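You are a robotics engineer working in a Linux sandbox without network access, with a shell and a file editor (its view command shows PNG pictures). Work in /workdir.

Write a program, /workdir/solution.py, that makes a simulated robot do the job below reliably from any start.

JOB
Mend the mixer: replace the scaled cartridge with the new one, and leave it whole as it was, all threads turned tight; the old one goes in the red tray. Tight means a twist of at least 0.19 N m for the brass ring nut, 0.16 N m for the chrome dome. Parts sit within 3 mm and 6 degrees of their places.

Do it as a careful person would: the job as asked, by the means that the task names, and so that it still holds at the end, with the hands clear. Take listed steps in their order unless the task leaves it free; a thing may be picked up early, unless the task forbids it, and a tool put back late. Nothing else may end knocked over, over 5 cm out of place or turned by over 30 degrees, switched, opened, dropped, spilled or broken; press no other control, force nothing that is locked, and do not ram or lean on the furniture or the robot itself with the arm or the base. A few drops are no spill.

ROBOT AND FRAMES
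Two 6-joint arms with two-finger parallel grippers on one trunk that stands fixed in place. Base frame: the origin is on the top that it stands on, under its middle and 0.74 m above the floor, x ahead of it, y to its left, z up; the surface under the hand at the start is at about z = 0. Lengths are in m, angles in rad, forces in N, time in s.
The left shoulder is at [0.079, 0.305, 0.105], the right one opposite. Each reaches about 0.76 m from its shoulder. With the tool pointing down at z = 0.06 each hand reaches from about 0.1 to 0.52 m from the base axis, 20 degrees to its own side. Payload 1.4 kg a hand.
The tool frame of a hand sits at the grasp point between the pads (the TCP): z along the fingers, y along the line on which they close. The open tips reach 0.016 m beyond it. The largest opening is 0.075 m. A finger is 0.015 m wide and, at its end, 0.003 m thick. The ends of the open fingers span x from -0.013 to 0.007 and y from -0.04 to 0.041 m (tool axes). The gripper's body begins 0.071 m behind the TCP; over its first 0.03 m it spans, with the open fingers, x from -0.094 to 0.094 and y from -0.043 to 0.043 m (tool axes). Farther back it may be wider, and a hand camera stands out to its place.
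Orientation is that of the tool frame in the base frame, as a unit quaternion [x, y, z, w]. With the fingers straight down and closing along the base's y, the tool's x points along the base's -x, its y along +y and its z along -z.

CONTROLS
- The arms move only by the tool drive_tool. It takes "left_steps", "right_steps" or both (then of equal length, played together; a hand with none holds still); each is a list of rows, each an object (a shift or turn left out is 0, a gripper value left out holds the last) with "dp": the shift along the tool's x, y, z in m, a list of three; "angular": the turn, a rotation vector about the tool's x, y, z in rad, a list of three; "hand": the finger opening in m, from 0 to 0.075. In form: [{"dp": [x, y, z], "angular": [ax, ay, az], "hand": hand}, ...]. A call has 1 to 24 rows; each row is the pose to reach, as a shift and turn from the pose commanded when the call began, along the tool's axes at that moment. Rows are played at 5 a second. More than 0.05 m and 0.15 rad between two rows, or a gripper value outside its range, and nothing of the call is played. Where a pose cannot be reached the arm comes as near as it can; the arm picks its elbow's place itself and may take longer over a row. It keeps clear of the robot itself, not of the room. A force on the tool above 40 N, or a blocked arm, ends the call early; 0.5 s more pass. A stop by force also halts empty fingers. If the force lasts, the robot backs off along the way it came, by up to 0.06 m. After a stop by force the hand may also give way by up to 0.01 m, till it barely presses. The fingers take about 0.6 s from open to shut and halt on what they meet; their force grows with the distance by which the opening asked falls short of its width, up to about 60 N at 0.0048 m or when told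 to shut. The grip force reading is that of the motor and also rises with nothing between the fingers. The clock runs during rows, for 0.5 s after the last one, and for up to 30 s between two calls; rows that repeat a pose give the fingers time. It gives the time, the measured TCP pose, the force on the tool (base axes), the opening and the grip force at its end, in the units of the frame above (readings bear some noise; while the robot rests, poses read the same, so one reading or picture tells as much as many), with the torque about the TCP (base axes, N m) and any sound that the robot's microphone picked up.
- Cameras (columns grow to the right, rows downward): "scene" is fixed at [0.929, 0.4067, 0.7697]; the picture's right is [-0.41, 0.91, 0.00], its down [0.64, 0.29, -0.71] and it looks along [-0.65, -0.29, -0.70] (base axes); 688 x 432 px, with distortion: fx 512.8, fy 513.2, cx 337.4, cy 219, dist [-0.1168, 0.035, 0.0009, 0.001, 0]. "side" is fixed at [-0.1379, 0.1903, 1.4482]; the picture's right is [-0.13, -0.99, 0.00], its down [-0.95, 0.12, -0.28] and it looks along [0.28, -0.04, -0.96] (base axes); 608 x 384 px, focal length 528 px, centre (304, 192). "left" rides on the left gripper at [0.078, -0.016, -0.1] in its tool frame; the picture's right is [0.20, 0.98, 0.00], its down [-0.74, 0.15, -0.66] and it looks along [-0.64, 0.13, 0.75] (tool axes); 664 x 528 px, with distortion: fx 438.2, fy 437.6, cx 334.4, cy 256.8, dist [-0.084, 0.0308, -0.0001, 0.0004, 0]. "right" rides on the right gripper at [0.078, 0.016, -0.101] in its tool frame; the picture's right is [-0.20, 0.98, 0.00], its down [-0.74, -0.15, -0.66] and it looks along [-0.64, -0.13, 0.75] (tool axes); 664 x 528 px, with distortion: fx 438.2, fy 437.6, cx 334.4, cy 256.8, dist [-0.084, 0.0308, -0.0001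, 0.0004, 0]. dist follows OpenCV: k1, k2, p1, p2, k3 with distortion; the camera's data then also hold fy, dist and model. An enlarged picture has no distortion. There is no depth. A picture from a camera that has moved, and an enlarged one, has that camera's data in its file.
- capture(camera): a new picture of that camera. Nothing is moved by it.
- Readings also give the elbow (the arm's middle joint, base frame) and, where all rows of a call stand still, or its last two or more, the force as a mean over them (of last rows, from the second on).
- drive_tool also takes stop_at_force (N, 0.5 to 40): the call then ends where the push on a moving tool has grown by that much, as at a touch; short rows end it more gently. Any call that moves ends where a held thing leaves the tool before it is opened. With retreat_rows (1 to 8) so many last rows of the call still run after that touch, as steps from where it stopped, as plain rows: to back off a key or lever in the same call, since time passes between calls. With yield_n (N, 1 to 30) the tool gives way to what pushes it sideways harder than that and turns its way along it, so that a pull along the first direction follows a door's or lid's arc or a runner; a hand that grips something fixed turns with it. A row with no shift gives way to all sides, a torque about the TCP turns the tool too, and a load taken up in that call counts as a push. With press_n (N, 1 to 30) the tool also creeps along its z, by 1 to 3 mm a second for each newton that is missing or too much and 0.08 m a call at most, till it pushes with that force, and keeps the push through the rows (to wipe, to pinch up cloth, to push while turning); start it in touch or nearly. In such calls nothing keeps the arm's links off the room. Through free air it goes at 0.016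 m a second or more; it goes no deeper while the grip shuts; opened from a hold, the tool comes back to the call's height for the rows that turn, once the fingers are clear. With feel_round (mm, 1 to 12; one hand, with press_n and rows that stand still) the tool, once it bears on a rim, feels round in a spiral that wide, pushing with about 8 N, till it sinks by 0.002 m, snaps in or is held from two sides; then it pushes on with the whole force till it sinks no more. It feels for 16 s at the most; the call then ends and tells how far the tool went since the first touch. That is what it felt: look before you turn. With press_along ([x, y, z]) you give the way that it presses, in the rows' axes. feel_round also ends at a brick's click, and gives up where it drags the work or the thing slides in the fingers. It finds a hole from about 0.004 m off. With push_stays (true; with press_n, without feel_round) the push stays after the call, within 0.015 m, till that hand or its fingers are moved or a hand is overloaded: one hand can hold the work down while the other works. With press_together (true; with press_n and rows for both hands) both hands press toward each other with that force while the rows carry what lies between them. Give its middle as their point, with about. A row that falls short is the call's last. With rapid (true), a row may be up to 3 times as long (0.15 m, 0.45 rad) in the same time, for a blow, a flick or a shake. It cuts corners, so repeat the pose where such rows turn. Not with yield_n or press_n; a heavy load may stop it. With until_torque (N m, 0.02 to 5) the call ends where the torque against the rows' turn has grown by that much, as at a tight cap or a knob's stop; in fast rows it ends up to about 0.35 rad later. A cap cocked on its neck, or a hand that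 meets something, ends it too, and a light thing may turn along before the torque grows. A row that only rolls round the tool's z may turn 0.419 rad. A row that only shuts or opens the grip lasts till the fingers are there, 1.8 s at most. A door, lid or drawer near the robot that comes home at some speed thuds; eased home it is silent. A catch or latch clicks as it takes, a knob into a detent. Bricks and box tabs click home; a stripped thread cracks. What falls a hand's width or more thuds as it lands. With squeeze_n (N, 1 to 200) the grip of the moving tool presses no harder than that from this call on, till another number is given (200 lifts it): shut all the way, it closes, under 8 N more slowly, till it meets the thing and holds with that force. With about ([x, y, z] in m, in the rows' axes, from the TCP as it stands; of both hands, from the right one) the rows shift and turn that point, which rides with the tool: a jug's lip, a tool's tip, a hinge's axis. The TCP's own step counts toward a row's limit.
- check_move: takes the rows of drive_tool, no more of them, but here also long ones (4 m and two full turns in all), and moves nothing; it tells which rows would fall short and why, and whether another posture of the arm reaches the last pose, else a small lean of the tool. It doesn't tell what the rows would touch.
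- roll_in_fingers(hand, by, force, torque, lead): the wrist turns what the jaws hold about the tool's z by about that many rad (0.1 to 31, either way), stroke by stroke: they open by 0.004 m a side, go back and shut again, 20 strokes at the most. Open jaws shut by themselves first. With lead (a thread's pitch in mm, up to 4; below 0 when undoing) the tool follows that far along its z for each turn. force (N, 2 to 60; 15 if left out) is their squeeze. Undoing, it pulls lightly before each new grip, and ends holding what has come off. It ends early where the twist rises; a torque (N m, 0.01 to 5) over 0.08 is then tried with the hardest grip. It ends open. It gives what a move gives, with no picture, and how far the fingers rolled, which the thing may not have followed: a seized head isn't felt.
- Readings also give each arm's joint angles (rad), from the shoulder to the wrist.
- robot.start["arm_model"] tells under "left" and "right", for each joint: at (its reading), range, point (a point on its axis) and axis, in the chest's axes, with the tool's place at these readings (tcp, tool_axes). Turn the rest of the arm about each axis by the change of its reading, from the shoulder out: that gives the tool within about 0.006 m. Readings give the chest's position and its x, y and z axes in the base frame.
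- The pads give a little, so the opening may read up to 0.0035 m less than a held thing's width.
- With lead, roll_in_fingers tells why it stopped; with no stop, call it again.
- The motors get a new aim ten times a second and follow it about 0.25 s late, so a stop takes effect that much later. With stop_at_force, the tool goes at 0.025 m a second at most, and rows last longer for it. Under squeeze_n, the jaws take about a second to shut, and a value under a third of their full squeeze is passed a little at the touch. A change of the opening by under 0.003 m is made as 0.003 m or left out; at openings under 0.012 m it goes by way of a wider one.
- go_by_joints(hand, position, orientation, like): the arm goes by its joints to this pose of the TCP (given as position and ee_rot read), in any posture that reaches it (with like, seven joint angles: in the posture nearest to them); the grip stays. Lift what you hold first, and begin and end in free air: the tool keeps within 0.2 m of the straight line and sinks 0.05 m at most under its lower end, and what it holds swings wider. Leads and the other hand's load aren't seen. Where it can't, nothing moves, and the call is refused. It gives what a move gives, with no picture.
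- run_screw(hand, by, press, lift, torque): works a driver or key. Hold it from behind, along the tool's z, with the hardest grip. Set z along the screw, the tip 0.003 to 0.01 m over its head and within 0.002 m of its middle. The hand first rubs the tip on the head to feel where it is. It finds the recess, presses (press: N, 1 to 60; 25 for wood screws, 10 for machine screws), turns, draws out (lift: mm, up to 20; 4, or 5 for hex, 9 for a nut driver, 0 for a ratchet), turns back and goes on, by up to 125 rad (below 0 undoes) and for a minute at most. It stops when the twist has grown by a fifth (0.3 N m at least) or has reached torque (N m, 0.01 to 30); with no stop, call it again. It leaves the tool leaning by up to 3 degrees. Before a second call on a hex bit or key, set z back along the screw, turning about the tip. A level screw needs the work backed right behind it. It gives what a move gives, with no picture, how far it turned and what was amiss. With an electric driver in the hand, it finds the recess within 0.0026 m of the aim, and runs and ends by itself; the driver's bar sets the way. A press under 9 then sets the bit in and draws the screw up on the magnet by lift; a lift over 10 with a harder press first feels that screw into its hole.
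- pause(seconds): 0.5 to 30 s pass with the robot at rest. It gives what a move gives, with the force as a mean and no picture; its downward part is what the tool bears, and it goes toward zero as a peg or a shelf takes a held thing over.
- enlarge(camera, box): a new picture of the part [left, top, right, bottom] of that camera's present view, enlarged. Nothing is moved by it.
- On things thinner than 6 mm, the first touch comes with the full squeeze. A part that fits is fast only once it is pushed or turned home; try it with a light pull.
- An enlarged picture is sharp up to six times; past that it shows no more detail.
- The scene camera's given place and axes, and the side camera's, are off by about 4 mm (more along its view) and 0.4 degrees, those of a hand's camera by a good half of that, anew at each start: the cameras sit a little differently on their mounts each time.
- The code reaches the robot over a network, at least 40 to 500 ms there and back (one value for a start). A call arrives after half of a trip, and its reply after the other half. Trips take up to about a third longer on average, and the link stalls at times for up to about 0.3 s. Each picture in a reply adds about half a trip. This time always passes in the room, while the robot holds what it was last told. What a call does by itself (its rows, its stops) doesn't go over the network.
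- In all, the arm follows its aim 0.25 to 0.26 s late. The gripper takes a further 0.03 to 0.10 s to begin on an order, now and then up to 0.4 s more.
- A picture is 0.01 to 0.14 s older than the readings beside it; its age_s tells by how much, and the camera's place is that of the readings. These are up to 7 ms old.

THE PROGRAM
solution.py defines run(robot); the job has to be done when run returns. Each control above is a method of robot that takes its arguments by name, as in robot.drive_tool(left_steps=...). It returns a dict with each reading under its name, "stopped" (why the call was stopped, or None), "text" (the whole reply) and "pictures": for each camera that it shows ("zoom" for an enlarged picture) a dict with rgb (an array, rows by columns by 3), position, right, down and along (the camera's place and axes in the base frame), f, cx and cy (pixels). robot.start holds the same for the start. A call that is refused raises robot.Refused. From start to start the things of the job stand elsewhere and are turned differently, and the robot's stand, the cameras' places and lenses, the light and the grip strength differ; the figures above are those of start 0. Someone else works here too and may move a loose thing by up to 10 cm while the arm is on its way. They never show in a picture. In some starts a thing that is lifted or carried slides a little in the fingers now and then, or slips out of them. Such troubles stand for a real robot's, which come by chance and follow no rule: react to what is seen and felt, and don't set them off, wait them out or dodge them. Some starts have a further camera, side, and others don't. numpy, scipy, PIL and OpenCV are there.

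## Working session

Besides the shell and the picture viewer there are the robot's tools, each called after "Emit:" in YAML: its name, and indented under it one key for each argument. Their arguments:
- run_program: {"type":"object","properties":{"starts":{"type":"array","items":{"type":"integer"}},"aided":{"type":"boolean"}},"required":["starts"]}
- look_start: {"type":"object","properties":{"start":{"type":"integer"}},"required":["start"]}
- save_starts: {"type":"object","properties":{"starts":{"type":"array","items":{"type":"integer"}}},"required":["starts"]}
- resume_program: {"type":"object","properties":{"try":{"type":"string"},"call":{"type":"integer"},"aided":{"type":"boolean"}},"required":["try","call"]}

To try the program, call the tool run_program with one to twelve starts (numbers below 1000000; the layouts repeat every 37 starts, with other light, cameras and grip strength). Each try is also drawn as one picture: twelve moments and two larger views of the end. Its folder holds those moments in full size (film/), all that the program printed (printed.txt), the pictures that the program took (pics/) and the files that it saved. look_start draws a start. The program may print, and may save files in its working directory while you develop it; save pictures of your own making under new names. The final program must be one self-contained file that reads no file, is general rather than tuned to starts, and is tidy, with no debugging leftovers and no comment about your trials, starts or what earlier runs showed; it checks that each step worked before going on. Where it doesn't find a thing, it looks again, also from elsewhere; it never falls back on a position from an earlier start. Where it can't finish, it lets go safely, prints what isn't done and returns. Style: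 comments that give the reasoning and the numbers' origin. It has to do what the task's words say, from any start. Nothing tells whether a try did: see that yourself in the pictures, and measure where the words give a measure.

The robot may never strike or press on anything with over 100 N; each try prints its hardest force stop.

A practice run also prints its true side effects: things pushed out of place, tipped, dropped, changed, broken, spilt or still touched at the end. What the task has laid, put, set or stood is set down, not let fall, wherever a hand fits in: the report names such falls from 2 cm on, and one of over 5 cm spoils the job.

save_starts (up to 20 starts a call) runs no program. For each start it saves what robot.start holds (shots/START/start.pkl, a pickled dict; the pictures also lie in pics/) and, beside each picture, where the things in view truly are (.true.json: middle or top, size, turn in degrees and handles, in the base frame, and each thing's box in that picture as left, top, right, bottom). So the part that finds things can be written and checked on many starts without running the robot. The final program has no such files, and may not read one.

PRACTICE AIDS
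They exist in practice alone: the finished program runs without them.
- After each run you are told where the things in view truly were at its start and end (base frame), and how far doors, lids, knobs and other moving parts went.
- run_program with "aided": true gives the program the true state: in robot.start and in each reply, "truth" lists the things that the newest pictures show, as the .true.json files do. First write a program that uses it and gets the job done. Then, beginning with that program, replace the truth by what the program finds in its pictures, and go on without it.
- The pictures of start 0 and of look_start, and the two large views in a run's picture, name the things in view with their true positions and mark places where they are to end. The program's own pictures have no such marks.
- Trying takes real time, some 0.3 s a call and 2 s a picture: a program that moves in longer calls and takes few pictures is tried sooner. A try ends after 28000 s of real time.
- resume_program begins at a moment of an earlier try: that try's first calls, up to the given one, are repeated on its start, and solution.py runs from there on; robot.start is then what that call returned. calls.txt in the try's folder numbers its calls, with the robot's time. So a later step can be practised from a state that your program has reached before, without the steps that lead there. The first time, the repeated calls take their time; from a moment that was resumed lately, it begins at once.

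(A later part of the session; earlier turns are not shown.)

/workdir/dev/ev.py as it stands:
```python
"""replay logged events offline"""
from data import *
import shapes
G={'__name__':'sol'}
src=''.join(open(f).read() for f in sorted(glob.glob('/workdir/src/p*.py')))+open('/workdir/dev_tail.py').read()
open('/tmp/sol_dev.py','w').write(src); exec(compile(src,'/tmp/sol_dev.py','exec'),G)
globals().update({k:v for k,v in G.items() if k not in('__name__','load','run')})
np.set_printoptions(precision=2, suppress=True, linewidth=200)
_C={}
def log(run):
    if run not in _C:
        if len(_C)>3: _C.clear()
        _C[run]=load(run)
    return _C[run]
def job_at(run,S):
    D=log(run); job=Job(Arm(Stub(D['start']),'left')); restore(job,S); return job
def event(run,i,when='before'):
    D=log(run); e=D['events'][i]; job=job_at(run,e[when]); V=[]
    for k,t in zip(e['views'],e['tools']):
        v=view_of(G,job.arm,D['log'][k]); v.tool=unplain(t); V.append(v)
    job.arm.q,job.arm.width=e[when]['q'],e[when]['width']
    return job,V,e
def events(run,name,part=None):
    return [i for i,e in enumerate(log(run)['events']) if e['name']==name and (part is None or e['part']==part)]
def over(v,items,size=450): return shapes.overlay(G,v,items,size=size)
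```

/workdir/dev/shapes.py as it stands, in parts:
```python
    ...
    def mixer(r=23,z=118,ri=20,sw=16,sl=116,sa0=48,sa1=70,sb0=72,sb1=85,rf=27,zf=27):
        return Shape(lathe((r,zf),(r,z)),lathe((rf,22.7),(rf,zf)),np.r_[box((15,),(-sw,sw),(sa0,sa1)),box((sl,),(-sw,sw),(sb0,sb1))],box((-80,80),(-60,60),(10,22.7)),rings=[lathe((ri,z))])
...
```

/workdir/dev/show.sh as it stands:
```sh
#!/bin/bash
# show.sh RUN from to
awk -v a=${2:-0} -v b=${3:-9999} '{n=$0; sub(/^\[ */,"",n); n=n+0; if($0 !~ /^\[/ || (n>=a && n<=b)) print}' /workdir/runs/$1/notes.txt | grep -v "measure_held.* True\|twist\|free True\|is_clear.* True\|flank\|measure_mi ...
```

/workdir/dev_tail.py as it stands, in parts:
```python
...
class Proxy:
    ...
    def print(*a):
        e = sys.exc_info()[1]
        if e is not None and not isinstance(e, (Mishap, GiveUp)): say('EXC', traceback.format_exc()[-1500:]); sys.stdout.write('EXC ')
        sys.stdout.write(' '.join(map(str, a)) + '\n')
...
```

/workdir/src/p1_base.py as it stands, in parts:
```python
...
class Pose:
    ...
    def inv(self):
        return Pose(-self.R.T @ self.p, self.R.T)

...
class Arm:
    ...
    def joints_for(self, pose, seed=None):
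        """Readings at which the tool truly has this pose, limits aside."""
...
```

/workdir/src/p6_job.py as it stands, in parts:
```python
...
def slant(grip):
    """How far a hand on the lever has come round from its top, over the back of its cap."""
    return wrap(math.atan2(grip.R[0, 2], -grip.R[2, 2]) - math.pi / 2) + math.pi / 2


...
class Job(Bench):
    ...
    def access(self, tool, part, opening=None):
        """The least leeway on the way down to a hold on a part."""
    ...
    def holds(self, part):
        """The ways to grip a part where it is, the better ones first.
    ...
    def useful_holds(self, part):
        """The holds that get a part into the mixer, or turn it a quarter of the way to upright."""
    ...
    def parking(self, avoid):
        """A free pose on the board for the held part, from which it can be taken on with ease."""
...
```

Emit:
run_program:
  starts: [195,196,197,198,199,200,201,202,203,204,205,206]
  aided: true

```text
start 195: the program ran to its end; ended at 1116 s after 700 calls; force stops 0; side effects: none; picture: runs/049_start195/film.png
truly, at the start (base frame, m): new cartridge middle [0.229, 0.361, 0.047], turned -133.0 degrees; chrome dome middle [0.335, 0.195, 0.126], turned -180.0 degrees; tap lever middle [0.299, 0.195, 0.152], turned -180.0 degrees; scrap top [0.36, 0.345, 0.014], turned -90.0 degrees; red tray middle [0.36, 0.345, 0.023], turned -90.0 degrees; basin mixer middle [0.317, 0.195, 0.064], turned -180.0 degrees; basin mixer leaflet middle [0.6, -0.191, 0.133], turned -87.0 degrees; tap board middle [0.32, 0.12, 0.005], turned -90.0 degrees; yellow t-shirt middle [0.49, 0.532, 0.022], its own corners (two of the hem, then the upper outer ends) [[0.513, 0.481, 0.003], [0.484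, 0.536, 0.002], [0.552, 0.564, 0.001], [0.375, 0.488, 0.002]], the middle of its top edge [0.455, 0.577, 0.002], 22% lying open
truly, at the end (base frame, m): new cartridge middle [0.335, 0.194, 0.113], turned 180.0 degrees; brass ring nut middle [0.335, 0.195, 0.121], turned 45.0 degrees; chrome dome middle [0.335, 0.195, 0.126], turned 16.0 degrees; tap lever middle [0.298, 0.194, 0.152], turned -179.0 degrees; scaled cartridge middle [0.36, 0.344, 0.051], turned -165.0 degrees; scrap top [0.36, 0.345, 0.014], turned -90.0 degrees; basin mixer middle [0.317, 0.195, 0.064], turned 180.0 degrees; tap board middle [0.32, 0.12, 0.005], turned -90.0 degrees; basin mixer leaflet middle [0.6, -0.191, 0.133], turned -87.0 degrees; red tray middle [0.36, 0.345, 0.023], turned -90.0 degrees; yellow t-shirt middle [0.49, 0.532, 0.022], its own corners (two of the hem, then the upper outer ends) [[0.513, 0.481, 0.003], [0.484, 0.536, 0.002], [0.552, 0.564, 0.001], [0.375, 0.488, 0.002]], the middle of its top edge [0.455, 0.577, 0.002], 22% lying open
Trying again, because a move ended early: stopped in row 6 (left hand): the held thing left the tool; the commanded pose is now the measured one.
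Trying again, because injected drop.
Trying again, because injected drop.
Trying again, because a move ended early: stopped in row 4 (left hand): the held thing left the tool; the commanded pose is now the measured one.
The mixer is mended.
calls 700 views 90 real 1640 cpu 85

start 196: the program ran to its end; ended at 982 s after 570 calls; force stops 0; side effects: none; picture: runs/049_start196/film.png
truly, at the start (base frame, m): new cartridge middle [0.238, 0.362, 0.047], turned 154.0 degrees; chrome dome middle [0.335, 0.195, 0.126], turned -180.0 degrees; tap lever middle [0.299, 0.195, 0.152], turned -180.0 degrees; scrap top [0.36, 0.345, 0.014], turned -90.0 degrees; red tray middle [0.36, 0.345, 0.023], turned -90.0 degrees; basin mixer middle [0.317, 0.195, 0.064], turned -180.0 degrees; basin mixer leaflet middle [0.571, -0.219, 0.133], turned -88.0 degrees; tap board middle [0.32, 0.12, 0.005], turned -90.0 degrees; yellow t-shirt middle [0.49, 0.532, 0.022], its own corners (two of the hem, then the upper outer ends) [[0.513, 0.481, 0.003], [0.484, 0.536, 0.002], [0.552, 0.564, 0.001], [0.375, 0.488, 0.002]], the middle of its top edge [0.455, 0.577, 0.002], 22% lying open
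truly, at the end (base frame, m): new cartridge middle [0.335, 0.194, 0.113], turned -180.0 degrees; chrome dome middle [0.335, 0.195, 0.126], turned 14.0 degrees; tap lever middle [0.299, 0.194, 0.152], turned -179.0 degrees; scaled cartridge middle [0.36, 0.345, 0.051], turned -165.0 degrees; scrap top [0.36, 0.345, 0.014], turned -90.0 degrees; basin mixer middle [0.317, 0.195, 0.064], turned 180.0 degrees; basin mixer leaflet middle [0.571, -0.219, 0.133], turned -88.0 degrees; tap board middle [0.32, 0.12, 0.005], turned -90.0 degrees; red tray middle [0.36, 0.345, 0.023], turned -90.0 degrees; yellow t-shirt middle [0.49, 0.532, 0.022], its own corners (two of the hem, then the upper outer ends) [[0.513, 0.481, 0.003], [0.484, 0.536, 0.002], [0.552, 0.564, 0.001], [0.375, 0.488, 0.002]], the middle of its top edge [0.455, 0.577, 0.002], 22% lying open
Trying again, because injected drop.
Trying again, because injected drop.
The mixer is mended.
calls 570 views 65 real 1504 cpu 57

start 197: the program ran to its end; ended at 961 s after 487 calls; force stops 0; side effects: bm new was dropped, not set down; bm nut was dropped, not set down; picture: runs/049_start197/film.png
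truly, at the start (base frame, m): new cartridge middle [0.228, 0.402, 0.047], turned -3.0 degrees; chrome dome middle [0.335, 0.195, 0.126], turned -180.0 degrees; tap lever middle [0.299, 0.195, 0.152], turned -180.0 degrees; scrap top [0.36, 0.345, 0.014], turned -90.0 degrees; red tray middle [0.36, 0.345, 0.023], turned -90.0 degrees; basin mixer middle [0.317, 0.195, 0.064], turned -180.0 degrees; tap board middle [0.32, 0.12, 0.005], turned -90.0 degrees; basin mixer leaflet middle [0.574, -0.143, 0.133], turned -87.0 degrees; yellow t-shirt middle [0.49, 0.532, 0.022], its own corners (two of the hem, then the upper outer ends) [[0.513, 0.481, 0.003], [0.484, 0.536, 0.002], [0.552, 0.564, 0.001], [0.375, 0.488, 0.002]], the middle of its top edge [0.455, 0.577, 0.002], 22% lying open
truly, at the end (base frame, m): new cartridge middle [0.353, 0.634, 0.017], turned 103.0 degrees; brass ring nut middle [0.23, -0.053, 0.019], turned -43.0 degrees; chrome dome middle [0.318, 0.061, 0.018], turned 174.0 degrees; tap lever middle [0.196, 0.074, 0.026], turned 166.0 degrees; scaled cartridge middle [0.359, 0.343, 0.051], turned -164.0 degrees; scrap top [0.36, 0.345, 0.014], turned -90.0 degrees; basin mixer leaflet middle [0.574, -0.143, 0.133], turned -87.0 degrees; basin mixer middle [0.317, 0.195, 0.064], turned -180.0 degrees; tap board middle [0.32, 0.12, 0.005], turned -90.0 degrees; red tray middle [0.36, 0.345, 0.023], turned -90.0 degrees
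Trying again, because injected drop.
Trying again, because a move ended early: stopped in row 4 (left hand): the held thing left the tool; the commanded pose is now the measured one.
Trying again, because injected drop.
The left arm stopped, because the new cartridge is nowhere to be found where the hand can get at it.
Not done: fit the new cartridge, fit the ring nut, fit the chrome dome, fit the lever
calls 487 views 136 real 1302 cpu 154

start 198: the program ran to its end; ended at 1488 s after 639 calls; force stops 0; side effects: none; picture: runs/049_start198/film.png
truly, at the start (base frame, m): new cartridge middle [0.237, 0.396, 0.047], turned 41.0 degrees; chrome dome middle [0.335, 0.195, 0.126], turned -180.0 degrees; tap lever middle [0.299, 0.195, 0.152], turned -180.0 degrees; scrap top [0.36, 0.345, 0.014], turned -90.0 degrees; red tray middle [0.36, 0.345, 0.023], turned -90.0 degrees; basin mixer middle [0.317, 0.195, 0.064], turned -180.0 degrees; basin mixer leaflet middle [0.593, -0.21, 0.133], turned -94.0 degrees; tap board middle [0.32, 0.12, 0.005], turned -90.0 degrees; yellow t-shirt middle [0.49, 0.532, 0.022], its own corners (two of the hem, then the upper outer ends) [[0.513, 0.481, 0.003], [0.484, 0.536, 0.002], [0.552, 0.564, 0.001], [0.375, 0.488, 0.002]], the middle of its top edge [0.455, 0.577, 0.002], 22% lying open
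truly, at the end (base frame, m): new cartridge middle [0.335, 0.194, 0.113], turned -180.0 degrees; brass ring nut middle [0.335, 0.195, 0.121], turned 174.0 degrees; chrome dome middle [0.335, 0.195, 0.126], turned 70.0 degrees; tap lever middle [0.26, 0.164, 0.029], turned 161.0 degrees; scaled cartridge middle [0.358, 0.345, 0.051], turned -165.0 degrees; scrap top [0.36, 0.345, 0.014], turned -90.0 degrees; basin mixer leaflet middle [0.593, -0.21, 0.133], turned -94.0 degrees; basin mixer middle [0.317, 0.195, 0.064], turned 180.0 degrees; red tray middle [0.36, 0.345, 0.023], turned -90.0 degrees; tap board middle [0.32, 0.12, 0.005], turned -90.0 degrees
Trying again, because injected drop.
Trying again, because a move ended early: stopped in row 5 (left hand): the held thing left the tool; the commanded pose is now the measured one.
Trying again, because the fingers missed the ring nut.
Trying again, because injected drop.
The left arm stopped, because the lever is nowhere to be found where the hand can get at it.
Not done: fit the lever
calls 639 views 107 real 2165 cpu 271

start 199: the program ran to its end; ended at 1183 s after 598 calls; force stops 0; side effects: none; picture: runs/049_start199/film.png
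truly, at the start (base frame, m): new cartridge middle [0.211, 0.398, 0.047], turned 95.0 degrees; chrome dome middle [0.335, 0.195, 0.126], turned -180.0 degrees; tap lever middle [0.299, 0.195, 0.152], turned -180.0 degrees; scrap top [0.36, 0.345, 0.014], turned -90.0 degrees; red tray middle [0.36, 0.345, 0.023], turned -90.0 degrees; basin mixer middle [0.317, 0.195, 0.064], turned -180.0 degrees; basin mixer leaflet middle [0.586, -0.187, 0.133], turned -95.0 degrees; tap board middle [0.32, 0.12, 0.005], turned -90.0 degrees; yellow t-shirt middle [0.49, 0.532, 0.022], its own corners (two of the hem, then the upper outer ends) [[0.513, 0.481, 0.003], [0.484, 0.536, 0.002], [0.552, 0.564, 0.001], [0.375, 0.488, 0.002]], the middle of its top edge [0.455, 0.577, 0.002], 22% lying open
truly, at the end (base frame, m): new cartridge middle [0.335, 0.194, 0.113], turned -179.0 degrees; chrome dome middle [0.335, 0.195, 0.126], turned -12.0 degrees; tap lever middle [0.299, 0.195, 0.152], turned -180.0 degrees; scaled cartridge middle [0.361, 0.344, 0.051], turned -165.0 degrees; scrap top [0.36, 0.345, 0.014], turned -90.0 degrees; basin mixer middle [0.317, 0.195, 0.064], turned 180.0 degrees; tap board middle [0.32, 0.12, 0.005], turned -90.0 degrees; basin mixer leaflet middle [0.586, -0.187, 0.133], turned -95.0 degrees; red tray middle [0.36, 0.345, 0.023], turned -90.0 degrees; yellow t-shirt middle [0.49, 0.532, 0.022], its own corners (two of the hem, then the upper outer ends) [[0.513, 0.481, 0.003], [0.484, 0.536, 0.002], [0.552, 0.564, 0.001], [0.375, 0.488, 0.002]], the middle of its top edge [0.455, 0.577, 0.002], 22% lying open
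Trying again, because injected drop.
Trying again, because injected drop.
The mixer is mended.
calls 598 views 72 real 1764 cpu 111

start 200: the program ran to its end; ended at 671 s after 330 calls; force stops 0; side effects: bm nut on the floor; picture: runs/049_start200/film.png
truly, at the start (base frame, m): new cartridge middle [0.229, 0.461, 0.047], turned 88.0 degrees; chrome dome middle [0.382, 0.247, 0.126], turned 161.0 degrees; tap lever middle [0.348, 0.259, 0.152], turned 161.0 degrees; scrap top [0.36, 0.445, 0.014], turned -90.0 degrees; red tray middle [0.36, 0.445, 0.023], turned -90.0 degrees; basin mixer middle [0.365, 0.253, 0.064], turned 161.0 degrees; tap board middle [0.32, 0.22, 0.005], turned -90.0 degrees; basin mixer leaflet middle [0.585, -0.119, 0.133], turned -86.0 degrees; yellow t-shirt middle [0.49, 0.632, 0.022], its own corners (two of the hem, then the upper outer ends) [[0.513, 0.581, 0.003], [0.484, 0.636, 0.002], [0.552, 0.664, 0.001], [0.375, 0.588, 0.002]], the middle of its top edge [0.455, 0.677, 0.002], 22% lying open; iron middle [0.741, -0.52, 0.196], turned -90.0 degrees; iron heat dial middle [0.742, -0.535, 0.199], turned to 0.0 degrees (shut 0.0, open 270.0)
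truly, at the end (base frame, m): new cartridge middle [0.229, 0.461, 0.047], turned 88.0 degrees; chrome dome middle [0.232, 0.019, 0.018], turned 130.0 degrees; tap lever middle [0.258, 0.125, 0.026], turned -165.0 degrees; scaled cartridge middle [0.382, 0.246, 0.113], turned 161.0 degrees; scrap top [0.36, 0.445, 0.014], turned -90.0 degrees; basin mixer middle [0.365, 0.253, 0.064], turned 161.0 degrees; tap board middle [0.32, 0.22, 0.005], turned -90.0 degrees; red tray middle [0.36, 0.445, 0.023], turned -90.0 degrees; basin mixer leaflet middle [0.585, -0.119, 0.133], turned -86.0 degrees; iron middle [0.741, -0.52, 0.196], turned -90.0 degrees; iron heat dial middle [0.742, -0.535, 0.199], turned to 0.0 degrees (shut 0.0, open 270.0); yellow t-shirt middle [0.49, 0.632, 0.022], its own corners (two of the hem, then the upper outer ends) [[0.513, 0.581, 0.003], [0.484, 0.636, 0.002], [0.552, 0.664, 0.001], [0.375, 0.588, 0.002]], the middle of its top edge [0.455, 0.677, 0.002], 22% lying open
truly, parts that move: iron heat dial turns from 0 (shut) to 270 (open) degrees: 0 at the start, 0 to 0 on the way, 0 at the end
Trying again, because injected drop.
Trying again, because the ring nut is caught on its thread.
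Trying again, because the fingers missed the ring nut.
Trying again, because the fingers missed the ring nut.
Trying again, because the fingers missed the ring nut.
Trying again, because the fingers missed the ring nut.
Trying again, because the fingers missed the ring nut.
Trying again, because the fingers missed the ring nut.
Trying again, because the fingers missed the ring nut.
Trying again, because the fingers missed the ring nut.
Trying again, because the fingers missed the ring nut.
Trying again, because the fingers missed the ring nut.
The left arm stopped, because one step gave trouble time and again.
Not done: remove the ring nut, remove the scaled cartridge, fit the new cartridge, fit the ring nut, fit the chrome dome, fit the lever
calls 330 views 51 real 951 cpu 43

start 201: the program ran to its end; ended at 1085 s after 697 calls; force stops 0; side effects: none; picture: runs/049_start201/film.png
truly, at the start (base frame, m): new cartridge middle [0.131, 0.407, 0.018], turned -91.0 degrees; chrome dome middle [0.382, 0.247, 0.126], turned 161.0 degrees; tap lever middle [0.348, 0.259, 0.152], turned 161.0 degrees; scrap top [0.36, 0.445, 0.014], turned -90.0 degrees; red tray middle [0.36, 0.445, 0.023], turned -90.0 degrees; basin mixer middle [0.365, 0.253, 0.064], turned 161.0 degrees; tap board middle [0.32, 0.22, 0.005], turned -90.0 degrees; basin mixer leaflet middle [0.603, -0.1, 0.133], turned -87.0 degrees; yellow t-shirt middle [0.49, 0.632, 0.022], its own corners (two of the hem, then the upper outer ends) [[0.513, 0.581, 0.003], [0.484, 0.636, 0.002], [0.552, 0.664, 0.001], [0.375, 0.588, 0.002]], the middle of its top edge [0.455, 0.677, 0.002], 22% lying open
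truly, at the end (base frame, m): new cartridge middle [0.383, 0.246, 0.113], turned 162.0 degrees; chrome dome middle [0.383, 0.247, 0.126], turned -1.0 degrees; tap lever middle [0.349, 0.258, 0.152], turned 161.0 degrees; scaled cartridge middle [0.362, 0.443, 0.051], turned -150.0 degrees; scrap top [0.361, 0.445, 0.014], turned -90.0 degrees; basin mixer middle [0.366, 0.253, 0.064], turned 161.0 degrees; tap board middle [0.321, 0.22, 0.005], turned -90.0 degrees; red tray middle [0.361, 0.445, 0.023], turned -90.0 degrees; basin mixer leaflet middle [0.603, -0.1, 0.133], turned -87.0 degrees; yellow t-shirt middle [0.49, 0.632, 0.022], its own corners (two of the hem, then the upper outer ends) [[0.513, 0.581, 0.003], [0.484, 0.636, 0.002], [0.552, 0.664, 0.001], [0.375, 0.588, 0.002]], the middle of its top edge [0.455, 0.677, 0.002], 22% lying open
truly, parts that move: iron heat dial turns from 0 (shut) to 270 (open) degrees: 0 at the start, 0 to 0 on the way, 0 at the end
Trying again, because injected drop.
Trying again, because injected drop.
The mixer is mended.
calls 697 views 71 real 1631 cpu 58

start 202: the program ran to its end; ended at 940 s after 538 calls; force stops 0; side effects: none; picture: runs/049_start202/film.png
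truly, at the start (base frame, m): new cartridge middle [0.211, 0.374, 0.047], turned -80.0 degrees; chrome dome middle [0.335, 0.195, 0.126], turned -180.0 degrees; tap lever middle [0.299, 0.195, 0.152], turned -180.0 degrees; scrap top [0.36, 0.345, 0.014], turned -90.0 degrees; red tray middle [0.36, 0.345, 0.023], turned -90.0 degrees; basin mixer middle [0.317, 0.195, 0.064], turned -180.0 degrees; basin mixer leaflet middle [0.579, -0.181, 0.133], turned -88.0 degrees; tap board middle [0.32, 0.12, 0.005], turned -90.0 degrees; yellow t-shirt middle [0.49, 0.532, 0.022], its own corners (two of the hem, then the upper outer ends) [[0.513, 0.481, 0.003], [0.484, 0.536, 0.002], [0.552, 0.564, 0.001], [0.375, 0.488, 0.002]], the middle of its top edge [0.455, 0.577, 0.002], 22% lying open
truly, at the end (base frame, m): new cartridge middle [0.336, 0.194, 0.113], turned 180.0 degrees; chrome dome middle [0.335, 0.195, 0.126], turned 17.0 degrees; tap lever middle [0.299, 0.194, 0.152], turned -178.0 degrees; scaled cartridge middle [0.359, 0.342, 0.051], turned -166.0 degrees; scrap top [0.36, 0.345, 0.014], turned -90.0 degrees; basin mixer middle [0.317, 0.195, 0.064], turned 180.0 degrees; tap board middle [0.32, 0.12, 0.005], turned -90.0 degrees; basin mixer leaflet middle [0.579, -0.181, 0.133], turned -88.0 degrees; red tray middle [0.36, 0.345, 0.023], turned -90.0 degrees; yellow t-shirt middle [0.49, 0.532, 0.022], its own corners (two of the hem, then the upper outer ends) [[0.513, 0.481, 0.003], [0.484, 0.536, 0.002], [0.552, 0.564, 0.001], [0.375, 0.488, 0.002]], the middle of its top edge [0.455, 0.577, 0.002], 22% lying open
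Trying again, because injected drop.
Trying again, because injected drop.
The mixer is mended.
calls 538 views 76 real 1489 cpu 100

start 203: the program ran to its end; ended at 1032 s after 649 calls; force stops 0; side effects: none; picture: runs/049_start203/film.png
truly, at the start (base frame, m): new cartridge middle [0.133, 0.26, 0.017], turned -95.0 degrees; chrome dome middle [0.335, 0.195, 0.126], turned -180.0 degrees; tap lever middle [0.299, 0.195, 0.152], turned -180.0 degrees; scrap top [0.36, 0.345, 0.014], turned -90.0 degrees; red tray middle [0.36, 0.345, 0.023], turned -90.0 degrees; basin mixer middle [0.317, 0.195, 0.064], turned -180.0 degrees; tap board middle [0.32, 0.12, 0.005], turned -90.0 degrees; basin mixer leaflet middle [0.608, -0.173, 0.133], turned -90.0 degrees; yellow t-shirt middle [0.49, 0.532, 0.022], its own corners (two of the hem, then the upper outer ends) [[0.513, 0.481, 0.003], [0.484, 0.536, 0.002], [0.552, 0.564, 0.001], [0.375, 0.488, 0.002]], the middle of its top edge [0.455, 0.577, 0.002], 22% lying open
truly, at the end (base frame, m): new cartridge middle [0.335, 0.193, 0.113], turned -179.0 degrees; brass ring nut middle [0.335, 0.194, 0.121], turned 54.0 degrees; chrome dome middle [0.335, 0.194, 0.126], turned 22.0 degrees; tap lever middle [0.299, 0.193, 0.152], turned -178.0 degrees; scaled cartridge middle [0.359, 0.344, 0.051], turned -165.0 degrees; scrap top [0.36, 0.345, 0.014], turned -90.0 degrees; basin mixer middle [0.317, 0.194, 0.064], turned -180.0 degrees; tap board middle [0.32, 0.12, 0.005], turned -90.0 degrees; basin mixer leaflet middle [0.608, -0.173, 0.133], turned -90.0 degrees; red tray middle [0.36, 0.345, 0.023], turned -90.0 degrees; yellow t-shirt middle [0.49, 0.532, 0.022],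 its own corners (two of the hem, then the upper outer ends) [[0.513, 0.481, 0.003], [0.484, 0.536, 0.002], [0.552, 0.564, 0.001], [0.375, 0.488, 0.002]], the middle of its top edge [0.455, 0.577, 0.002], 22% lying open
Trying again, because injected drop.
Trying again, because a move ended early: out of reach.
Trying again, because injected drop.
The mixer is mended.
calls 649 views 79 real 1606 cpu 95

start 204: the program ran to its end; ended at 1239 s after 758 calls; force stops 0; side effects: none; picture: runs/049_start204/film.png
truly, at the start (base frame, m): new cartridge middle [0.214, 0.402, 0.047], turned -84.0 degrees; chrome dome middle [0.335, 0.195, 0.126], turned -180.0 degrees; tap lever middle [0.299, 0.195, 0.152], turned -180.0 degrees; scrap top [0.36, 0.345, 0.014], turned -90.0 degrees; red tray middle [0.36, 0.345, 0.023], turned -90.0 degrees; basin mixer middle [0.317, 0.195, 0.064], turned -180.0 degrees; basin mixer leaflet middle [0.593, -0.227, 0.133], turned -93.0 degrees; tap board middle [0.32, 0.12, 0.005], turned -90.0 degrees; yellow t-shirt middle [0.49, 0.532, 0.022], its own corners (two of the hem, then the upper outer ends) [[0.513, 0.481, 0.003], [0.484, 0.536, 0.002], [0.552, 0.564, 0.001], [0.375, 0.488, 0.002]], the middle of its top edge [0.455, 0.577, 0.002], 22% lying open
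truly, at the end (base frame, m): new cartridge middle [0.336, 0.194, 0.113], turned -180.0 degrees; chrome dome middle [0.335, 0.195, 0.126], turned 2.0 degrees; tap lever middle [0.198, 0.086, 0.02], turned 150.0 degrees; scaled cartridge middle [0.361, 0.343, 0.051], turned -165.0 degrees; scrap top [0.36, 0.345, 0.014], turned -90.0 degrees; basin mixer leaflet middle [0.593, -0.227, 0.133], turned -93.0 degrees; tap board middle [0.32, 0.12, 0.005], turned -90.0 degrees; basin mixer middle [0.317, 0.195, 0.064], turned 180.0 degrees; red tray middle [0.36, 0.345, 0.023], turned -90.0 degrees
Trying again, because injected drop.
Trying again, because injected drop.
The left arm stopped, because the lever cannot be got into the hand the right way.
Not done: fit the lever
calls 758 views 72 real 1834 cpu 88

start 205: the program ran to its end; ended at 1091 s after 569 calls; force stops 0; side effects: none; picture: runs/049_start205/film.png
truly, at the start (base frame, m): new cartridge middle [0.217, 0.384, 0.047], turned -91.0 degrees; chrome dome middle [0.335, 0.195, 0.126], turned -180.0 degrees; tap lever middle [0.299, 0.195, 0.152], turned -180.0 degrees; scrap top [0.36, 0.345, 0.014], turned -90.0 degrees; red tray middle [0.36, 0.345, 0.023], turned -90.0 degrees; basin mixer middle [0.317, 0.195, 0.064], turned -180.0 degrees; basin mixer leaflet middle [0.601, -0.219, 0.133], turned -93.0 degrees; tap board middle [0.32, 0.12, 0.005], turned -90.0 degrees; yellow t-shirt middle [0.49, 0.532, 0.022], its own corners (two of the hem, then the upper outer ends) [[0.513, 0.481, 0.003], [0.484, 0.536, 0.002], [0.552, 0.564, 0.001], [0.375, 0.488, 0.002]], the middle of its top edge [0.455, 0.577, 0.002], 22% lying open
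truly, at the end (base frame, m): chrome dome middle [0.335, 0.196, 0.126], turned 178.0 degrees; tap lever middle [0.299, 0.195, 0.152], turned -179.0 degrees; scaled cartridge middle [0.358, 0.344, 0.051], turned -166.0 degrees; scrap top [0.36, 0.345, 0.014], turned -90.0 degrees; basin mixer middle [0.317, 0.196, 0.064], turned 179.0 degrees; tap board middle [0.32, 0.12, 0.005], turned -90.0 degrees; basin mixer leaflet middle [0.601, -0.219, 0.133], turned -93.0 degrees; red tray middle [0.36, 0.345, 0.023], turned -90.0 degrees; yellow t-shirt middle [0.49, 0.532, 0.022], its own corners (two of the hem, then the upper outer ends) [[0.513, 0.481, 0.003], [0.484, 0.536, 0.002], [0.552, 0.564, 0.001], [0.375, 0.488, 0.002]], the middle of its top edge [0.455, 0.577, 0.002], 22% lying open
Trying again, because injected drop.
Trying again, because injected drop.
The mixer is mended.
calls 569 views 69 real 1601 cpu 71

start 206: the program ran to its end; ended at 774 s after 383 calls; force stops 0; side effects: none; picture: runs/049_start206/film.png
truly, at the start (base frame, m): new cartridge middle [0.14, 0.441, 0.018], turned -91.0 degrees; chrome dome middle [0.382, 0.247, 0.126], turned 161.0 degrees; tap lever middle [0.348, 0.259, 0.152], turned 161.0 degrees; scrap top [0.36, 0.445, 0.014], turned -90.0 degrees; red tray middle [0.36, 0.445, 0.023], turned -90.0 degrees; basin mixer middle [0.365, 0.253, 0.064], turned 161.0 degrees; tap board middle [0.32, 0.22, 0.005], turned -90.0 degrees; basin mixer leaflet middle [0.599, -0.066, 0.133], turned -86.0 degrees; yellow t-shirt middle [0.49, 0.632, 0.022], its own corners (two of the hem, then the upper outer ends) [[0.513, 0.581, 0.003], [0.484, 0.636, 0.002], [0.552, 0.664, 0.001], [0.375,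 0.588, 0.002]], the middle of its top edge [0.455, 0.677, 0.002], 22% lying open
truly, at the end (base frame, m): new cartridge middle [0.14, 0.441, 0.018], turned -91.0 degrees; brass ring nut middle [0.378, 0.103, 0.019], turned -34.0 degrees; chrome dome middle [0.229, 0.046, 0.018], turned 131.0 degrees; tap lever middle [0.255, 0.134, 0.026], turned -180.0 degrees; scaled cartridge middle [0.369, 0.251, 0.139], turned 169.0 degrees; scrap top [0.36, 0.445, 0.014], turned -90.0 degrees; basin mixer middle [0.365, 0.253, 0.064], turned 161.0 degrees; tap board middle [0.32, 0.22, 0.005], turned -90.0 degrees; red tray middle [0.36, 0.445, 0.023], turned -90.0 degrees; basin mixer leaflet middle [0.599, -0.066, 0.133], turned -86.0 degrees; yellow t-shirt middle [0.49, 0.632, 0.022], its own corners (two of the hem, then the upper outer ends) [[0.513, 0.581, 0.003], [0.484, 0.636, 0.002], [0.552, 0.664, 0.001], [0.375, 0.588, 0.002]], the middle of its top edge [0.455, 0.677, 0.002], 22% lying open
truly, parts that move: iron heat dial turns from 0 (shut) to 270 (open) degrees: 0 at the start, 0 to 0 on the way, 0 at the end
Trying again, because injected drop.
The left arm stopped, because the scaled cartridge is nowhere to be found where the hand can get at it.
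Not done: remove the scaled cartridge, fit the new cartridge, fit the ring nut, fit the chrome dome, fit the lever
calls 383 views 115 real 1063 cpu 123
```

```bash
cd /workdir; python dev/sum.py 049
```

```text
195 survey 50 picks lever2 nut7 new1 dome1 | presses 6 short 0 exc 0 minscore 0.41 recog 7 tw 0.48 0.38 | false | moved nut nut | rec row 6 slip' injected drop' injected drop' row 4 slip'
196 survey 41 picks lever2 new3 nut1 dome1 | presses 6 short 0 exc 0 minscore 0.36 recog 3 tw 0.61 0.48 | false | moved | rec injected drop' injected drop'
197 survey 42 picks nut1 new2 | presses 0 short 0 exc 0 minscore 0.42 recog 25 tw | false | moved | rec injected drop' row 4 slip' injected drop' injected drop'
198 survey 50 picks dome3 new2 nut1 lever1 | presses 4 short 0 exc 0 minscore 0.41 recog 11 tw 0.37 0.39 | false | moved | rec injected drop' row 5 slip' the fingers missed the ring nut' injected drop' injected drop'
199 survey 43 picks lever5 new2 nut1 dome1 | presses 6 short 0 exc 0 minscore 0.35 recog 4 tw 0.39 0.35 | false :lever | moved | rec injected drop' injected drop'
200 survey 42 picks nut1 | presses 0 short 0 exc 0 minscore 0.33 recog 5 tw | false | moved nut nut | rec injected drop' the ring nut is caught on its thread' the fingers missed the ring nut' the fingers missed the ring nut' the fingers missed the ring nut' the fingers missed the ring nut' the fingers missed the ring nut' the fingers missed the ring nut' the fingers missed the ring nut' the fingers missed the ring nut' the fingers missed the ring nut' the fingers missed the ring nut'
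201 survey 43 picks nut2 new8 dome1 lever1 | presses 6 short 3 exc 0 minscore 0.43 recog 4 tw 0.38 0.34 | false | moved | rec injected drop' injected drop'
202 survey 51 picks lever2 new1 nut2 dome2 | presses 6 short 0 exc 0 minscore 0.38 recog 6 tw 0.37 0.36 | false :nut | moved nut | rec injected drop' injected drop'
203 survey 51 picks lever2 new5 nut3 dome1 | presses 6 short 1 exc 0 minscore 0.44 recog 5 tw 0.37 0.35 | false :nut | moved nut | rec injected drop' a move ended early: out of reach' injected drop'
204 survey 43 picks lever11 new2 nut1 dome1 | presses 4 short 0 exc 0 minscore 0.43 recog 3 tw 0.37 0.50 | false | moved | rec injected drop' injected drop' injected drop'
205 survey 42 picks nut2 new2 dome1 lever2 | presses 6 short 0 exc 0 minscore 0.41 recog 4 tw 0.45 0.58 | false :lever | moved lever | rec injected drop' injected drop'
206 survey 43 picks old1 | presses 0 short 0 exc 0 minscore 0 recog 23 tw | false :old | moved | rec injected drop' injected drop'
```

```bash
cd /workdir; dev/show.sh 049_start200 130 215 190; echo; dev/show.sh 049_start206 150 260 170
```

```text
[130] closed w=35.3 T[ -0. -0.1 115. ] y-170 t0
[136] closed w=35.6 T[ -0. -0.1 115. ] y12 t0
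[141] closed w=35.6 T[ -0. -0.1 116. ] y-169 t0
[147] DROP remove_nut 5 33
[148] ! heard: thud, thud
[148] RECOVER ['injected drop'] w=0.0 z=197 T[1522. -233.1 -746. ] y32 t94
[151] MOVED nut [ 261. -442. 0.] T[1480. -238.1 -743. ] y-177 t94 hand [401.5 199.3 227.2]
[152] MOVED nut [ 99. 558. 0.] T[1579. 319.9 -744. ] y160 t94 hand [401.7 199.6 226.5]
[160] e9 places nut v27 4 [] d=[-55.9 -26.8 35.3] ; d=[102.3 271.3 14.2] ; d=[ 53.1 192. 24.3] | true nut(old) d=[1579. 319.9 -744. ] y160 t94
[167] e10 recognise nut v30 0.05 [] M[-63.7 -53.6 36.3] y-96 t62 | true nut(old) d=[1579. 319.9 -744. ] y160 t94
[173] e11 recognise nut v33 0.44 [] M[ 3.5 1.3 110.9] y18 t29 | true nut(old) d=[1579. 319.9 -744. ] y160 t94
[179] e12 recognise nut v36 0.11 [] M[-57.9 7. 75.5] y-95 t59 | true nut(old) d=[1579. 319.9 -744. ] y160 t94
[186] e13 recognise nut v39 0.04 [] M[ 94.1 285.2 18.2] y-110 t136 | true nut(old) d=[1579. 319.9 -744. ] y160 t94
[186] pick nut pad [-0. 0. 18.7] z [-3. -1.7 -9.4] access 0.60
[190] e14 measure nut v40 True [0.33] M[ -1.7 -2.7 110.9] y14 t29 | true nut(old) d=[1579. 319.9 -744. ] y160 t94
[197] press from -> short 0.9 lag 0.9 F=0.7 w=62.0 
[200] closed w=35.0 true nut(old) d=[1579. 319.9 -744. ] y160 t94
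[202] free False
[202] RECOVER ['the ring nut is caught on its thread'] w=34.7 z=131 -
[214] RECOVER ['the fingers missed the ring nut'] w=46.5 z=136 -

[156] press from M[ -3.3 -143.4 17.2] y154 t1 | T[ -4. -145.1 14. ] y166 t1 -> short 3.7 lag 3.8 F=10.0 w=35.0 T[ -4. -144.1 10. ] y165 t0
[159] == remove scaled cartridge t=302.0 cpu=21
[171] closed w=8.5 T[-0. -1.1 76. ] y1 t1
[172] DROP remove_old M[ -0.7 -1. 126. ] y-0 t0
[173] RECOVER ['injected drop'] w=0.0 z=203 T[-13. 3.9 97. ] y8 t31
[184] e12 places old v29 15 [] d=[-56.9 -15.4 39. ] ; d=[62.8 21. 41.6] ; d=[ -26.5 -148.9 31.1] | T[-13. 3.9 97. ] y8 t31
[190] e13 recognise old v32 0.22 [] M[-91. -19.7 37.3] y101 t89 | T[-13. 3.9 97. ] y8 t31
[197] e14 recognise old v35 0.23 [] M[-15.7 3.1 182.4] y16 t179 | T[-13. 3.9 97. ] y8 t31
[203] e15 recognise old v38 0.18 [] M[-58.2 51.9 128.6] y-11 t149 | T[-13. 3.9 97. ] y8 t31
[210] e16 recognise old v41 0.23 [] M[75.1 10.1 34.3] y48 t88 | T[-13. 3.9 97. ] y8 t31
[226] e17 places old v48 14 [] d=[-18.4 -60.5 34.3] ; d=[ -27.6 -150.8 31.1] ; d=[56.5 -8.3 43.8] | T[-13. 3.9 97. ] y8 t31
[233] e18 recognise old v51 0.14 [] M[-33.2 -93.7 86.3] y76 t168 | T[-13. 3.9 97. ] y8 t31
[240] e19 recognise old v54 0.17 [] M[-11.5 -19.4 136.7] y117 t104 | T[-13. 3.9 97. ] y8 t31
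[247] e20 recognise old v57 0.17 [] M[-86. 21.2 85.6] y-77 t46 | T[-13. 3.9 97. ] y8 t31
[254] e21 recognise old v60 0.22 [] M[ -0.4 -145.2 2.5] y16 t16 | T[-13. 3.9 97. ] y8 t31
```

```bash
cd /workdir; for f in runs/0[34]*_start*/notes.txt; do awk -v r=$(basename $(dirname $f)) '/== /{step=$0; sub(/.*== /,"",step); sub(/ t=.*/,"",step)} /RECOVER/ && /held thing left/ && last ~ /held thing left/ {l=$0; sub(/.*stopped in /,"",l); sub(/\(left.*\] w=/,"w=",l); gsub(/  +/," ",l); print r, step, l} {last=$0}' $f; done | sed 's/true [a-z]* //' | cut -c1-130 | sort -k2,3 -s | awk '{k=$0; sub(/^[0-9]+_/,"",k); print}' | head -70
```

```text
039_start142 fetch lever row 3 (left hand): the held thing left the tool; the commanded pose is now the measured one w=0.0 z=66 d=
039_start145 fetch lever row 5 (left hand): the held thing left the tool; the commanded pose is now the measured one w=0.0 z=191 d
039_start145 fetch lever row 5 (left hand): the held thing left the tool; the commanded pose is now the measured one w=0.0 z=189 d
036_start121 fit lever row 5 (left hand): the held thing left the tool; the commanded pose is now the measured one w=0.0 z=80 d=[ 
040_start120 fit lever row 5 (left hand): the held thing left the tool; the commanded pose is now the measured one w=0.0 z=82 d=[-
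041_start157 fit lever row 5 (left hand): the held thing left the tool; the commanded pose is now the measured one w=0.0 z=82 d=[-
048_start188 fit lever row 5 w=0.0 z=184 d=[-103.8 -148.1 2. ] yaw=-18 tilt=178
048_start188 fit lever row 5 w=0.0 z=81 d=[ -86.4 -131.1 10. ] yaw=21 tilt=0
048_start188 fit lever row 5 w=4.6 z=79 d=[ -76.9 -136.9 -20. ] yaw=13 tilt=24
048_start188 fit lever row 5 w=0.0 z=188 d=[ 61.7 -72.1 -16. ] yaw=76 tilt=22
033_start16 fit new cartridge row 5 (left hand): the held thing left the tool; the commanded pose is now the measured one w=0.0 z=
036_start125 fit new cartridge row 4 (left hand): the held thing left the tool; the commanded pose is now the measured one w=0.0 z
041_start150 fit new cartridge row 4 (left hand): the held thing left the tool; the commanded pose is now the measured one w=0.0 z
041_start150 fit new cartridge row 4 (left hand): the held thing left the tool; the commanded pose is now the measured one w=0.0 z
044_start160 fit new cartridge row 4 w=0.0 z=183 d=[-116. 208. 6.] yaw=-161 tilt=90
048_start189 fit new cartridge row 5 w=0.0 z=136 d=[-103. 153.7 10. ] yaw=-62 tilt=1
049_start197 fit new cartridge row 4 w=0.0 z=210 d=[-189. 199. -8.] yaw=-58 tilt=90
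036_start125 fit ring nut row 5 (left hand): the held thing left the tool; the commanded pose is now the measured one w=0.0 z=84 d
036_start125 fit ring nut row 5 (left hand): the held thing left the tool; the commanded pose is now the measured one w=0.0 z=85 d
045_start174 fit ring nut row 5 w=0.0 z=89 d=[ -0. -139.1 10. ] yaw=177 tilt=0
049_start195 fit ring nut row 4 w=0.0 z=187 d=[ -82. -201. 10.] yaw=45 tilt=180
044_start160 remove chrome dome row 7 w=0.0 z=189 d=[ -14. -144. 10.] yaw=-15 tilt=0
049_start198 remove chrome dome row 5 w=0.0 z=79 d=[ 10. -116. 10.] yaw=54 tilt=0
034_start102 remove lever row 5 (left hand): the held thing left the tool; the commanded pose is now the measured one w=0.0 z=192 
036_start122 remove lever row 7 (left hand): the held thing left the tool; the commanded pose is now the measured one w=0.0 z=184 
036_start124 remove lever row 7 (left hand): the held thing left the tool; the commanded pose is now the measured one w=0.0 z=179 
040_start125 remove lever row 4 (left hand): the held thing left the tool; the commanded pose is now the measured one w=0.0 z=187 
048_start188 remove lever row 5 w=0.0 z=186 d=[ -55.6 -148.8 2. ] yaw=-26 tilt=176
049_start195 remove lever row 6 w=0.0 z=185 d=[ 7.1 -125.8 10. ] yaw=-56 tilt=0
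033_start5 remove ring nut row 6 (left hand): the held thing left the tool; the commanded pose is now the measured one w=0.0 z=182
040_start5 remove ring nut row 5 (left hand): the held thing left the tool; the commanded pose is now the measured one w=0.0 z=181
044_start170 remove ring nut row 5 w=0.0 z=196 d=[ 5. -89. 10.] yaw=-12 tilt=0
045_start161 remove ring nut row 5 w=0.0 z=84 d=[-106. -248. 10.] yaw=144 tilt=0
048_start193 remove ring nut row 2 w=0.0 z=192 d=[ -0. -0.1 117. ] yaw=17 tilt=0
```

```bash
cd /workdir; dev/show.sh 049_start204 470 760 170 | grep -v "press from ->"; echo; dev/show.sh 049_start198 490 640 170
```

```text
[470] RECOVER ['injected drop'] w=0.0 z=81 T[-105.2 -129.3 2. ] y-15 t178
[483] e33 places lever v50 10 [] d=[-127.5 -104.4 23.2] ; d=[-72.4 -27.6 35.1] ; d=[-25.7 77.2 30.7] | T[-105.2 -129.3 2. ] y-15 t178
[490] e34 recognise lever v53 0.61 [] M[-106.1 -129.2 36.2] y-16 t179 | T[-105.2 -129.3 2. ] y-15 t178
[490] pick lever pad [-0. -0. 11.] z [-4. -0. 9.2] access 1.00
[494] e35 measure lever v54 True [0.59] M[-107.2 -130.5 36.8] y-15 t177 | T[-105.2 -129.3 2. ] y-15 t178
[504] closed w=44.0 T[-105.4 -130.9 3. ] y-16 t178
[514] press from M[-104.9 -127.6 50.5] y-17 t179 | T[-104.4 -126.9 17. ] y-16 t178 -> short -0.3 lag -0.3 F=-0.7 w=44.0 T[-105.2 -128.3 6. ] y-15 t179
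[517] pick lever pad [ 0. -0. 11.] z [-3.4 -0. 9.4] access 1.00
[522] e38 measure lever v56 True [0.53] M[-109.9 -128.2 38.5] y-15 t180 | T[-105.2 -128.3 2. ] y-15 t178
[532] closed w=43.7 T[-105.2 -129.3 2. ] y-15 t178
[542] press from M[-105.9 -129.6 48.8] y-31 t180 | T[-104.5 -127.5 15. ] y-29 t178 -> short -0.0 lag -0.0 F=0.1 w=43.7 T[-104.5 -127.5 6. ] y-29 t179
[545] pick lever pad [-0. 0. 11.] z [-3.4 0. 9.4] access 1.00
[550] e41 measure lever v58 True [0.6] M[-109.2 -126.8 38.5] y-30 t180 | T[-105.5 -127.5 2. ] y-29 t177
[560] closed w=43.7 T[-105.5 -127.5 2. ] y-29 t177
[570] press from M[-105. -129.4 48.9] y-31 t180 | T[-103.8 -127. 15. ] y-30 t177 -> short -0.3 lag -0.3 F=-0.4 w=43.7 T[-105.5 -127.5 5. ] y-29 t177
[573] pick lever pad [-0. -0. 11.] z [-3.4 -0. 9.4] access 1.00
[578] e44 measure lever v60 True [0.59] M[-110.3 -128.7 38.5] y-30 t180 | T[-105.5 -129.5 2. ] y-29 t177
[590] closed w=43.7 T[-105.8 -129. 2. ] y-30 t178
[601] press from M[-101. 157. 50.] y-46 t180 | T[-107.1 155. 15. ] y-44 t178 -> short 1.1 lag 1.2 F=-0.4 w=43.7 T[-105.1 156. 6. ] y-44 t177
[610] pick lever pad [-0. -0. 11.] z [-3.4 -0. 9.4] access 1.00
[615] e47 measure lever v62 True [0.59] M[-99.9 159.4 37.9] y-43 t180 | T[-104.1 156. 2. ] y-44 t177
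[624] closed w=44.0 T[-104.1 155. 2. ] y-44 t177
[634] press from M[-105.3 -128.4 49. ] y-31 t180 | T[-104.5 -126.5 15. ] y-29 t177 -> short -0.1 lag -0.1 F=0.1 w=44.0 T[-104.5 -126.5 6. ] y-29 t178
[637] pick lever pad [ 0. -0. 11.] z [-3.4 -0. 9.4] access 1.00
[642] e50 measure lever v64 True [0.57] M[-107.2 -126.3 37.8] y-30 t180 | T[-104.5 -127.5 2. ] y-29 t177
[651] closed w=44.0 T[-104.2 -125.9 2. ] y-28 t178
[662] press from M[-101.2 158.6 49.1] y-47 t180 | T[-108. 156.1 15. ] y-46 t178 -> short 0.5 lag 0.6 F=0.1 w=44.0 T[-106. 158.1 6. ] y-46 t178
[668] pick lever pad [ 0. 0. 11.] z [-3.4 -0. 9.4] access 1.00
[673] e53 measure lever v66 True [0.62] M[-103. 163. 39.2] y-45 t180 | T[-105. 157.1 2. ] y-46 t177
[683] closed w=43.7 T[-106. 157.1 2. ] y-46 t177
[692] press from M[-105.4 -129. 47.8] y-31 t180 | T[-105.8 -127. 14. ] y-30 t178 -> short 1.1 lag 1.1 F=1.0 w=43.7 T[-105.8 -127. 8. ] y-30 t178
[695] pick lever pad [ 0. -0. 11.] z [-3.4 -0. 9.4] access 1.00
[700] e56 measure lever v68 True [0.55] M[-109.3 -127.6 38.1] y-31 t180 | T[-105.8 -128. 2. ] y-30 t177
[712] closed w=44.0 T[-105.8 -127. 2. ] y-30 t177
[722] press from M[-99.5 158.4 48.3] y-47 t180 | T[-106.5 157.5 15. ] y-45 t178 -> short 0.7 lag 0.7 F=0.2 w=44.0 T[-105.5 157.5 6. ] y-45 t178
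[728] pick lever pad [-0. 0. 11.] z [-3.4 0. 9.4] access 1.00
[733] e59 measure lever v70 True [0.62] M[-101.6 162.9 39.1] y-45 t180 | T[-104.5 158.5 2. ] y-45 t177
[742] closed w=44.0 T[-104.5 157.5 2. ] y-45 t177
[752] press from M[-104.8 -128.6 48.5] y-32 t180 | T[-104.8 -126. 15. ] y-30 t178 -> short -0.4 lag -0.4 F=-0.2 w=43.7 T[-105.8 -127. 6. ] y-30 t178
[755] RECOVER ['injected drop'] w=61.7 z=86 -

[490] closed w=45.4 T[ 0. 0. 120.] y71 t0
[495] closed w=45.6 T[ 0. 0. 120.] y-110 t0
[500] closed w=45.8 T[ 0. 0. 119.] y68 t0
[505] closed w=45.6 T[ 0. 0. 118.] y-101 t0
[516] == fit lever t=1027.6 cpu=46
[516] pick lever pad [-0. -0. 14.7] z [-3.4 -0. -9.4] access 1.00
[521] e37 measure lever v60 True [0.61] M[-106.3 -127.5 10.3] y-17 t0 | T[-105.2 -129.3 10. ] y-15 t0
[528] press from -> short -1.4 lag -1.4 F=1.5 w=70.6 
[531] closed w=44.1 T[-105.4 -129.9 10. ] y-16 t0
[533] DROP fit_lever 3 8
[534] ! heard: thud
[534] RECOVER ['injected drop'] w=0.0 z=189 T[-41. -42.7 -14. ] y-19 t30
[545] e38 places lever v64 11 [] d=[-67.9 -30.2 33.6] ; d=[ 6.6 141.5 29.9] ; d=[152.9 282.4 15.9] | T[-41. -42.7 -14. ] y-19 t30
[551] e39 recognise lever v67 0.61 [] M[-35.1 -41. 32.5] y-22 t29 | T[-41. -42.7 -14. ] y-19 t30
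[567] e40 places lever v74 14 [] d=[-68.1 -33.3 33.2] ; d=[ 7. 140.8 29.9] ; d=[64. 14.7 37.9] | T[-41. -42.7 -14. ] y-19 t30
[573] e41 recognise lever v77 0.5 [] M[-36.1 -38.8 26.1] y-20 t22 | T[-41. -42.7 -14. ] y-19 t30
[580] e42 recognise lever v80 0.3 [] M[ -1.7 1.4 139.5] y-0 t3 | T[-41. -42.7 -14. ] y-19 t30
[587] e43 recognise lever v83 0.33 [] M[-120.7 -0.8 65. ] y-177 t8 | T[-41. -42.7 -14. ] y-19 t30
[593] e44 recognise lever v86 0.41 [] M[ 5.6 193.9 25.9] y94 t90 | T[-41. -42.7 -14. ] y-19 t30
[599] e45 recognise lever v89 0.4 [] M[64.5 53.3 46.2] y-6 t88 | T[-41. -42.7 -14. ] y-19 t30
[608] e46 places lever v93 11 [] d=[-72.2 -25.7 32.6] ; d=[-38.6 18. 38.6] ; d=[-6.6 93.3 25.9] | T[-41. -42.7 -14. ] y-19 t30
[614] e47 recognise lever v96 0.6 [] M[-35.5 -42.9 32.4] y-22 t28 | T[-41. -42.7 -14. ] y-19 t30
[630] e48 places lever v103 8 [] d=[-70.2 -31.7 33. ] ; d=[-12.6 92.3 26.8] ; d=[ 10.1 146.7 29.9] | T[-41. -42.7 -14. ] y-19 t30
[637] e49 recognise lever v106 0.58 [] M[-35.3 -41.4 33.1] y-22 t29 | T[-41. -42.7 -14. ] y-19 t30
[637] RECOVER ['injected drop'] w=75.0 z=311 -
```

```bash
cd /workdir/dev; cat > d64.py <<'E'
from ev import *
r='049_start204'
job,V,e=event(r,41,'before'); arm=job.arm; L=job.lever
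job.is_allowed=lambda t: True
print('pose',L.pose.p,L.pose.R, 'mixer',job.mixer.pose.p)
for t in job.holds(L):
    g=L.pose.inv()@t
    print(g.R[:,2], round(slant(g),2), round(job.access(t,L),2), arm.joints_for(t))
print('---- as held')
job,V,e=event(r,42,'after'); arm=job.arm; L=job.lever; print(e['name'])
job.is_allowed=lambda t: True
pose=job.parking([]); print(pose.p,pose.R)
there=copy.copy(L); there.pose=pose
print([ (round(slant(pose.inv()@t),2), round(job.access(t,there),2)) for t in job.useful_holds(there)])
E
python d64.py
```

```text
pose [0.24 0.07 0.04] [[-0.87  0.49  0.  ]
 [ 0.49  0.87  0.  ]
 [ 0.    0.   -1.  ]] mixer [0.34 0.2  0.  ]
[-0.34  0.    0.94] 3.49 1.0 [ 0.93 -0.    2.18  0.68  1.68  0.42]
[0.34 0.   0.94] 2.79 -1.0 [0.88 0.29 1.84 1.37 1.43 3.51]
[-0.  0.  1.] 3.14 1.0 [0.85 0.3  1.84 1.05 1.54 0.36]
[-0. -0.  1.] 3.14 -1.0 [ 0.97 -0.01  2.19  0.99  1.55  3.62]
[-0.56 -0.    0.83] 3.74 1.0 [ 1.   -0.19  2.43  0.4   1.81  0.44]
[0.56 0.   0.83] 2.54 -1.0 [0.84 0.52 1.59 1.64 1.37 3.44]
[0.25 0.   0.97] 2.89 1.0 [0.82 0.53 1.58 1.31 1.47 0.32]
[-0.25 -0.    0.97] 3.39 -1.0 [ 1.05 -0.18  2.43  0.71  1.68  3.7 ]
[0.48 0.   0.88] 2.64 -1.0 [0.79 0.77 1.32 1.58 1.41 0.27]
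[-0.48 -0.    0.88] 3.64 -1.0 [ 1.15 -0.31  2.66  0.41  1.85  3.75]
[-0.75 -0.    0.66] 3.99 1.0 [ 1.09 -0.34  2.66  0.1   1.97  0.44]
[ 0.75 -0.    0.66] 2.29 -1.0 [0.81 0.76 1.32 1.92 1.34 3.36]
---- as held
measure_held
[0.24 0.07 0.04] [[-0.85  0.53 -0.  ]
 [ 0.53  0.85 -0.  ]
 [-0.   -0.   -1.  ]]
[(3.99, 1.0), (2.29, -1.0)]
```

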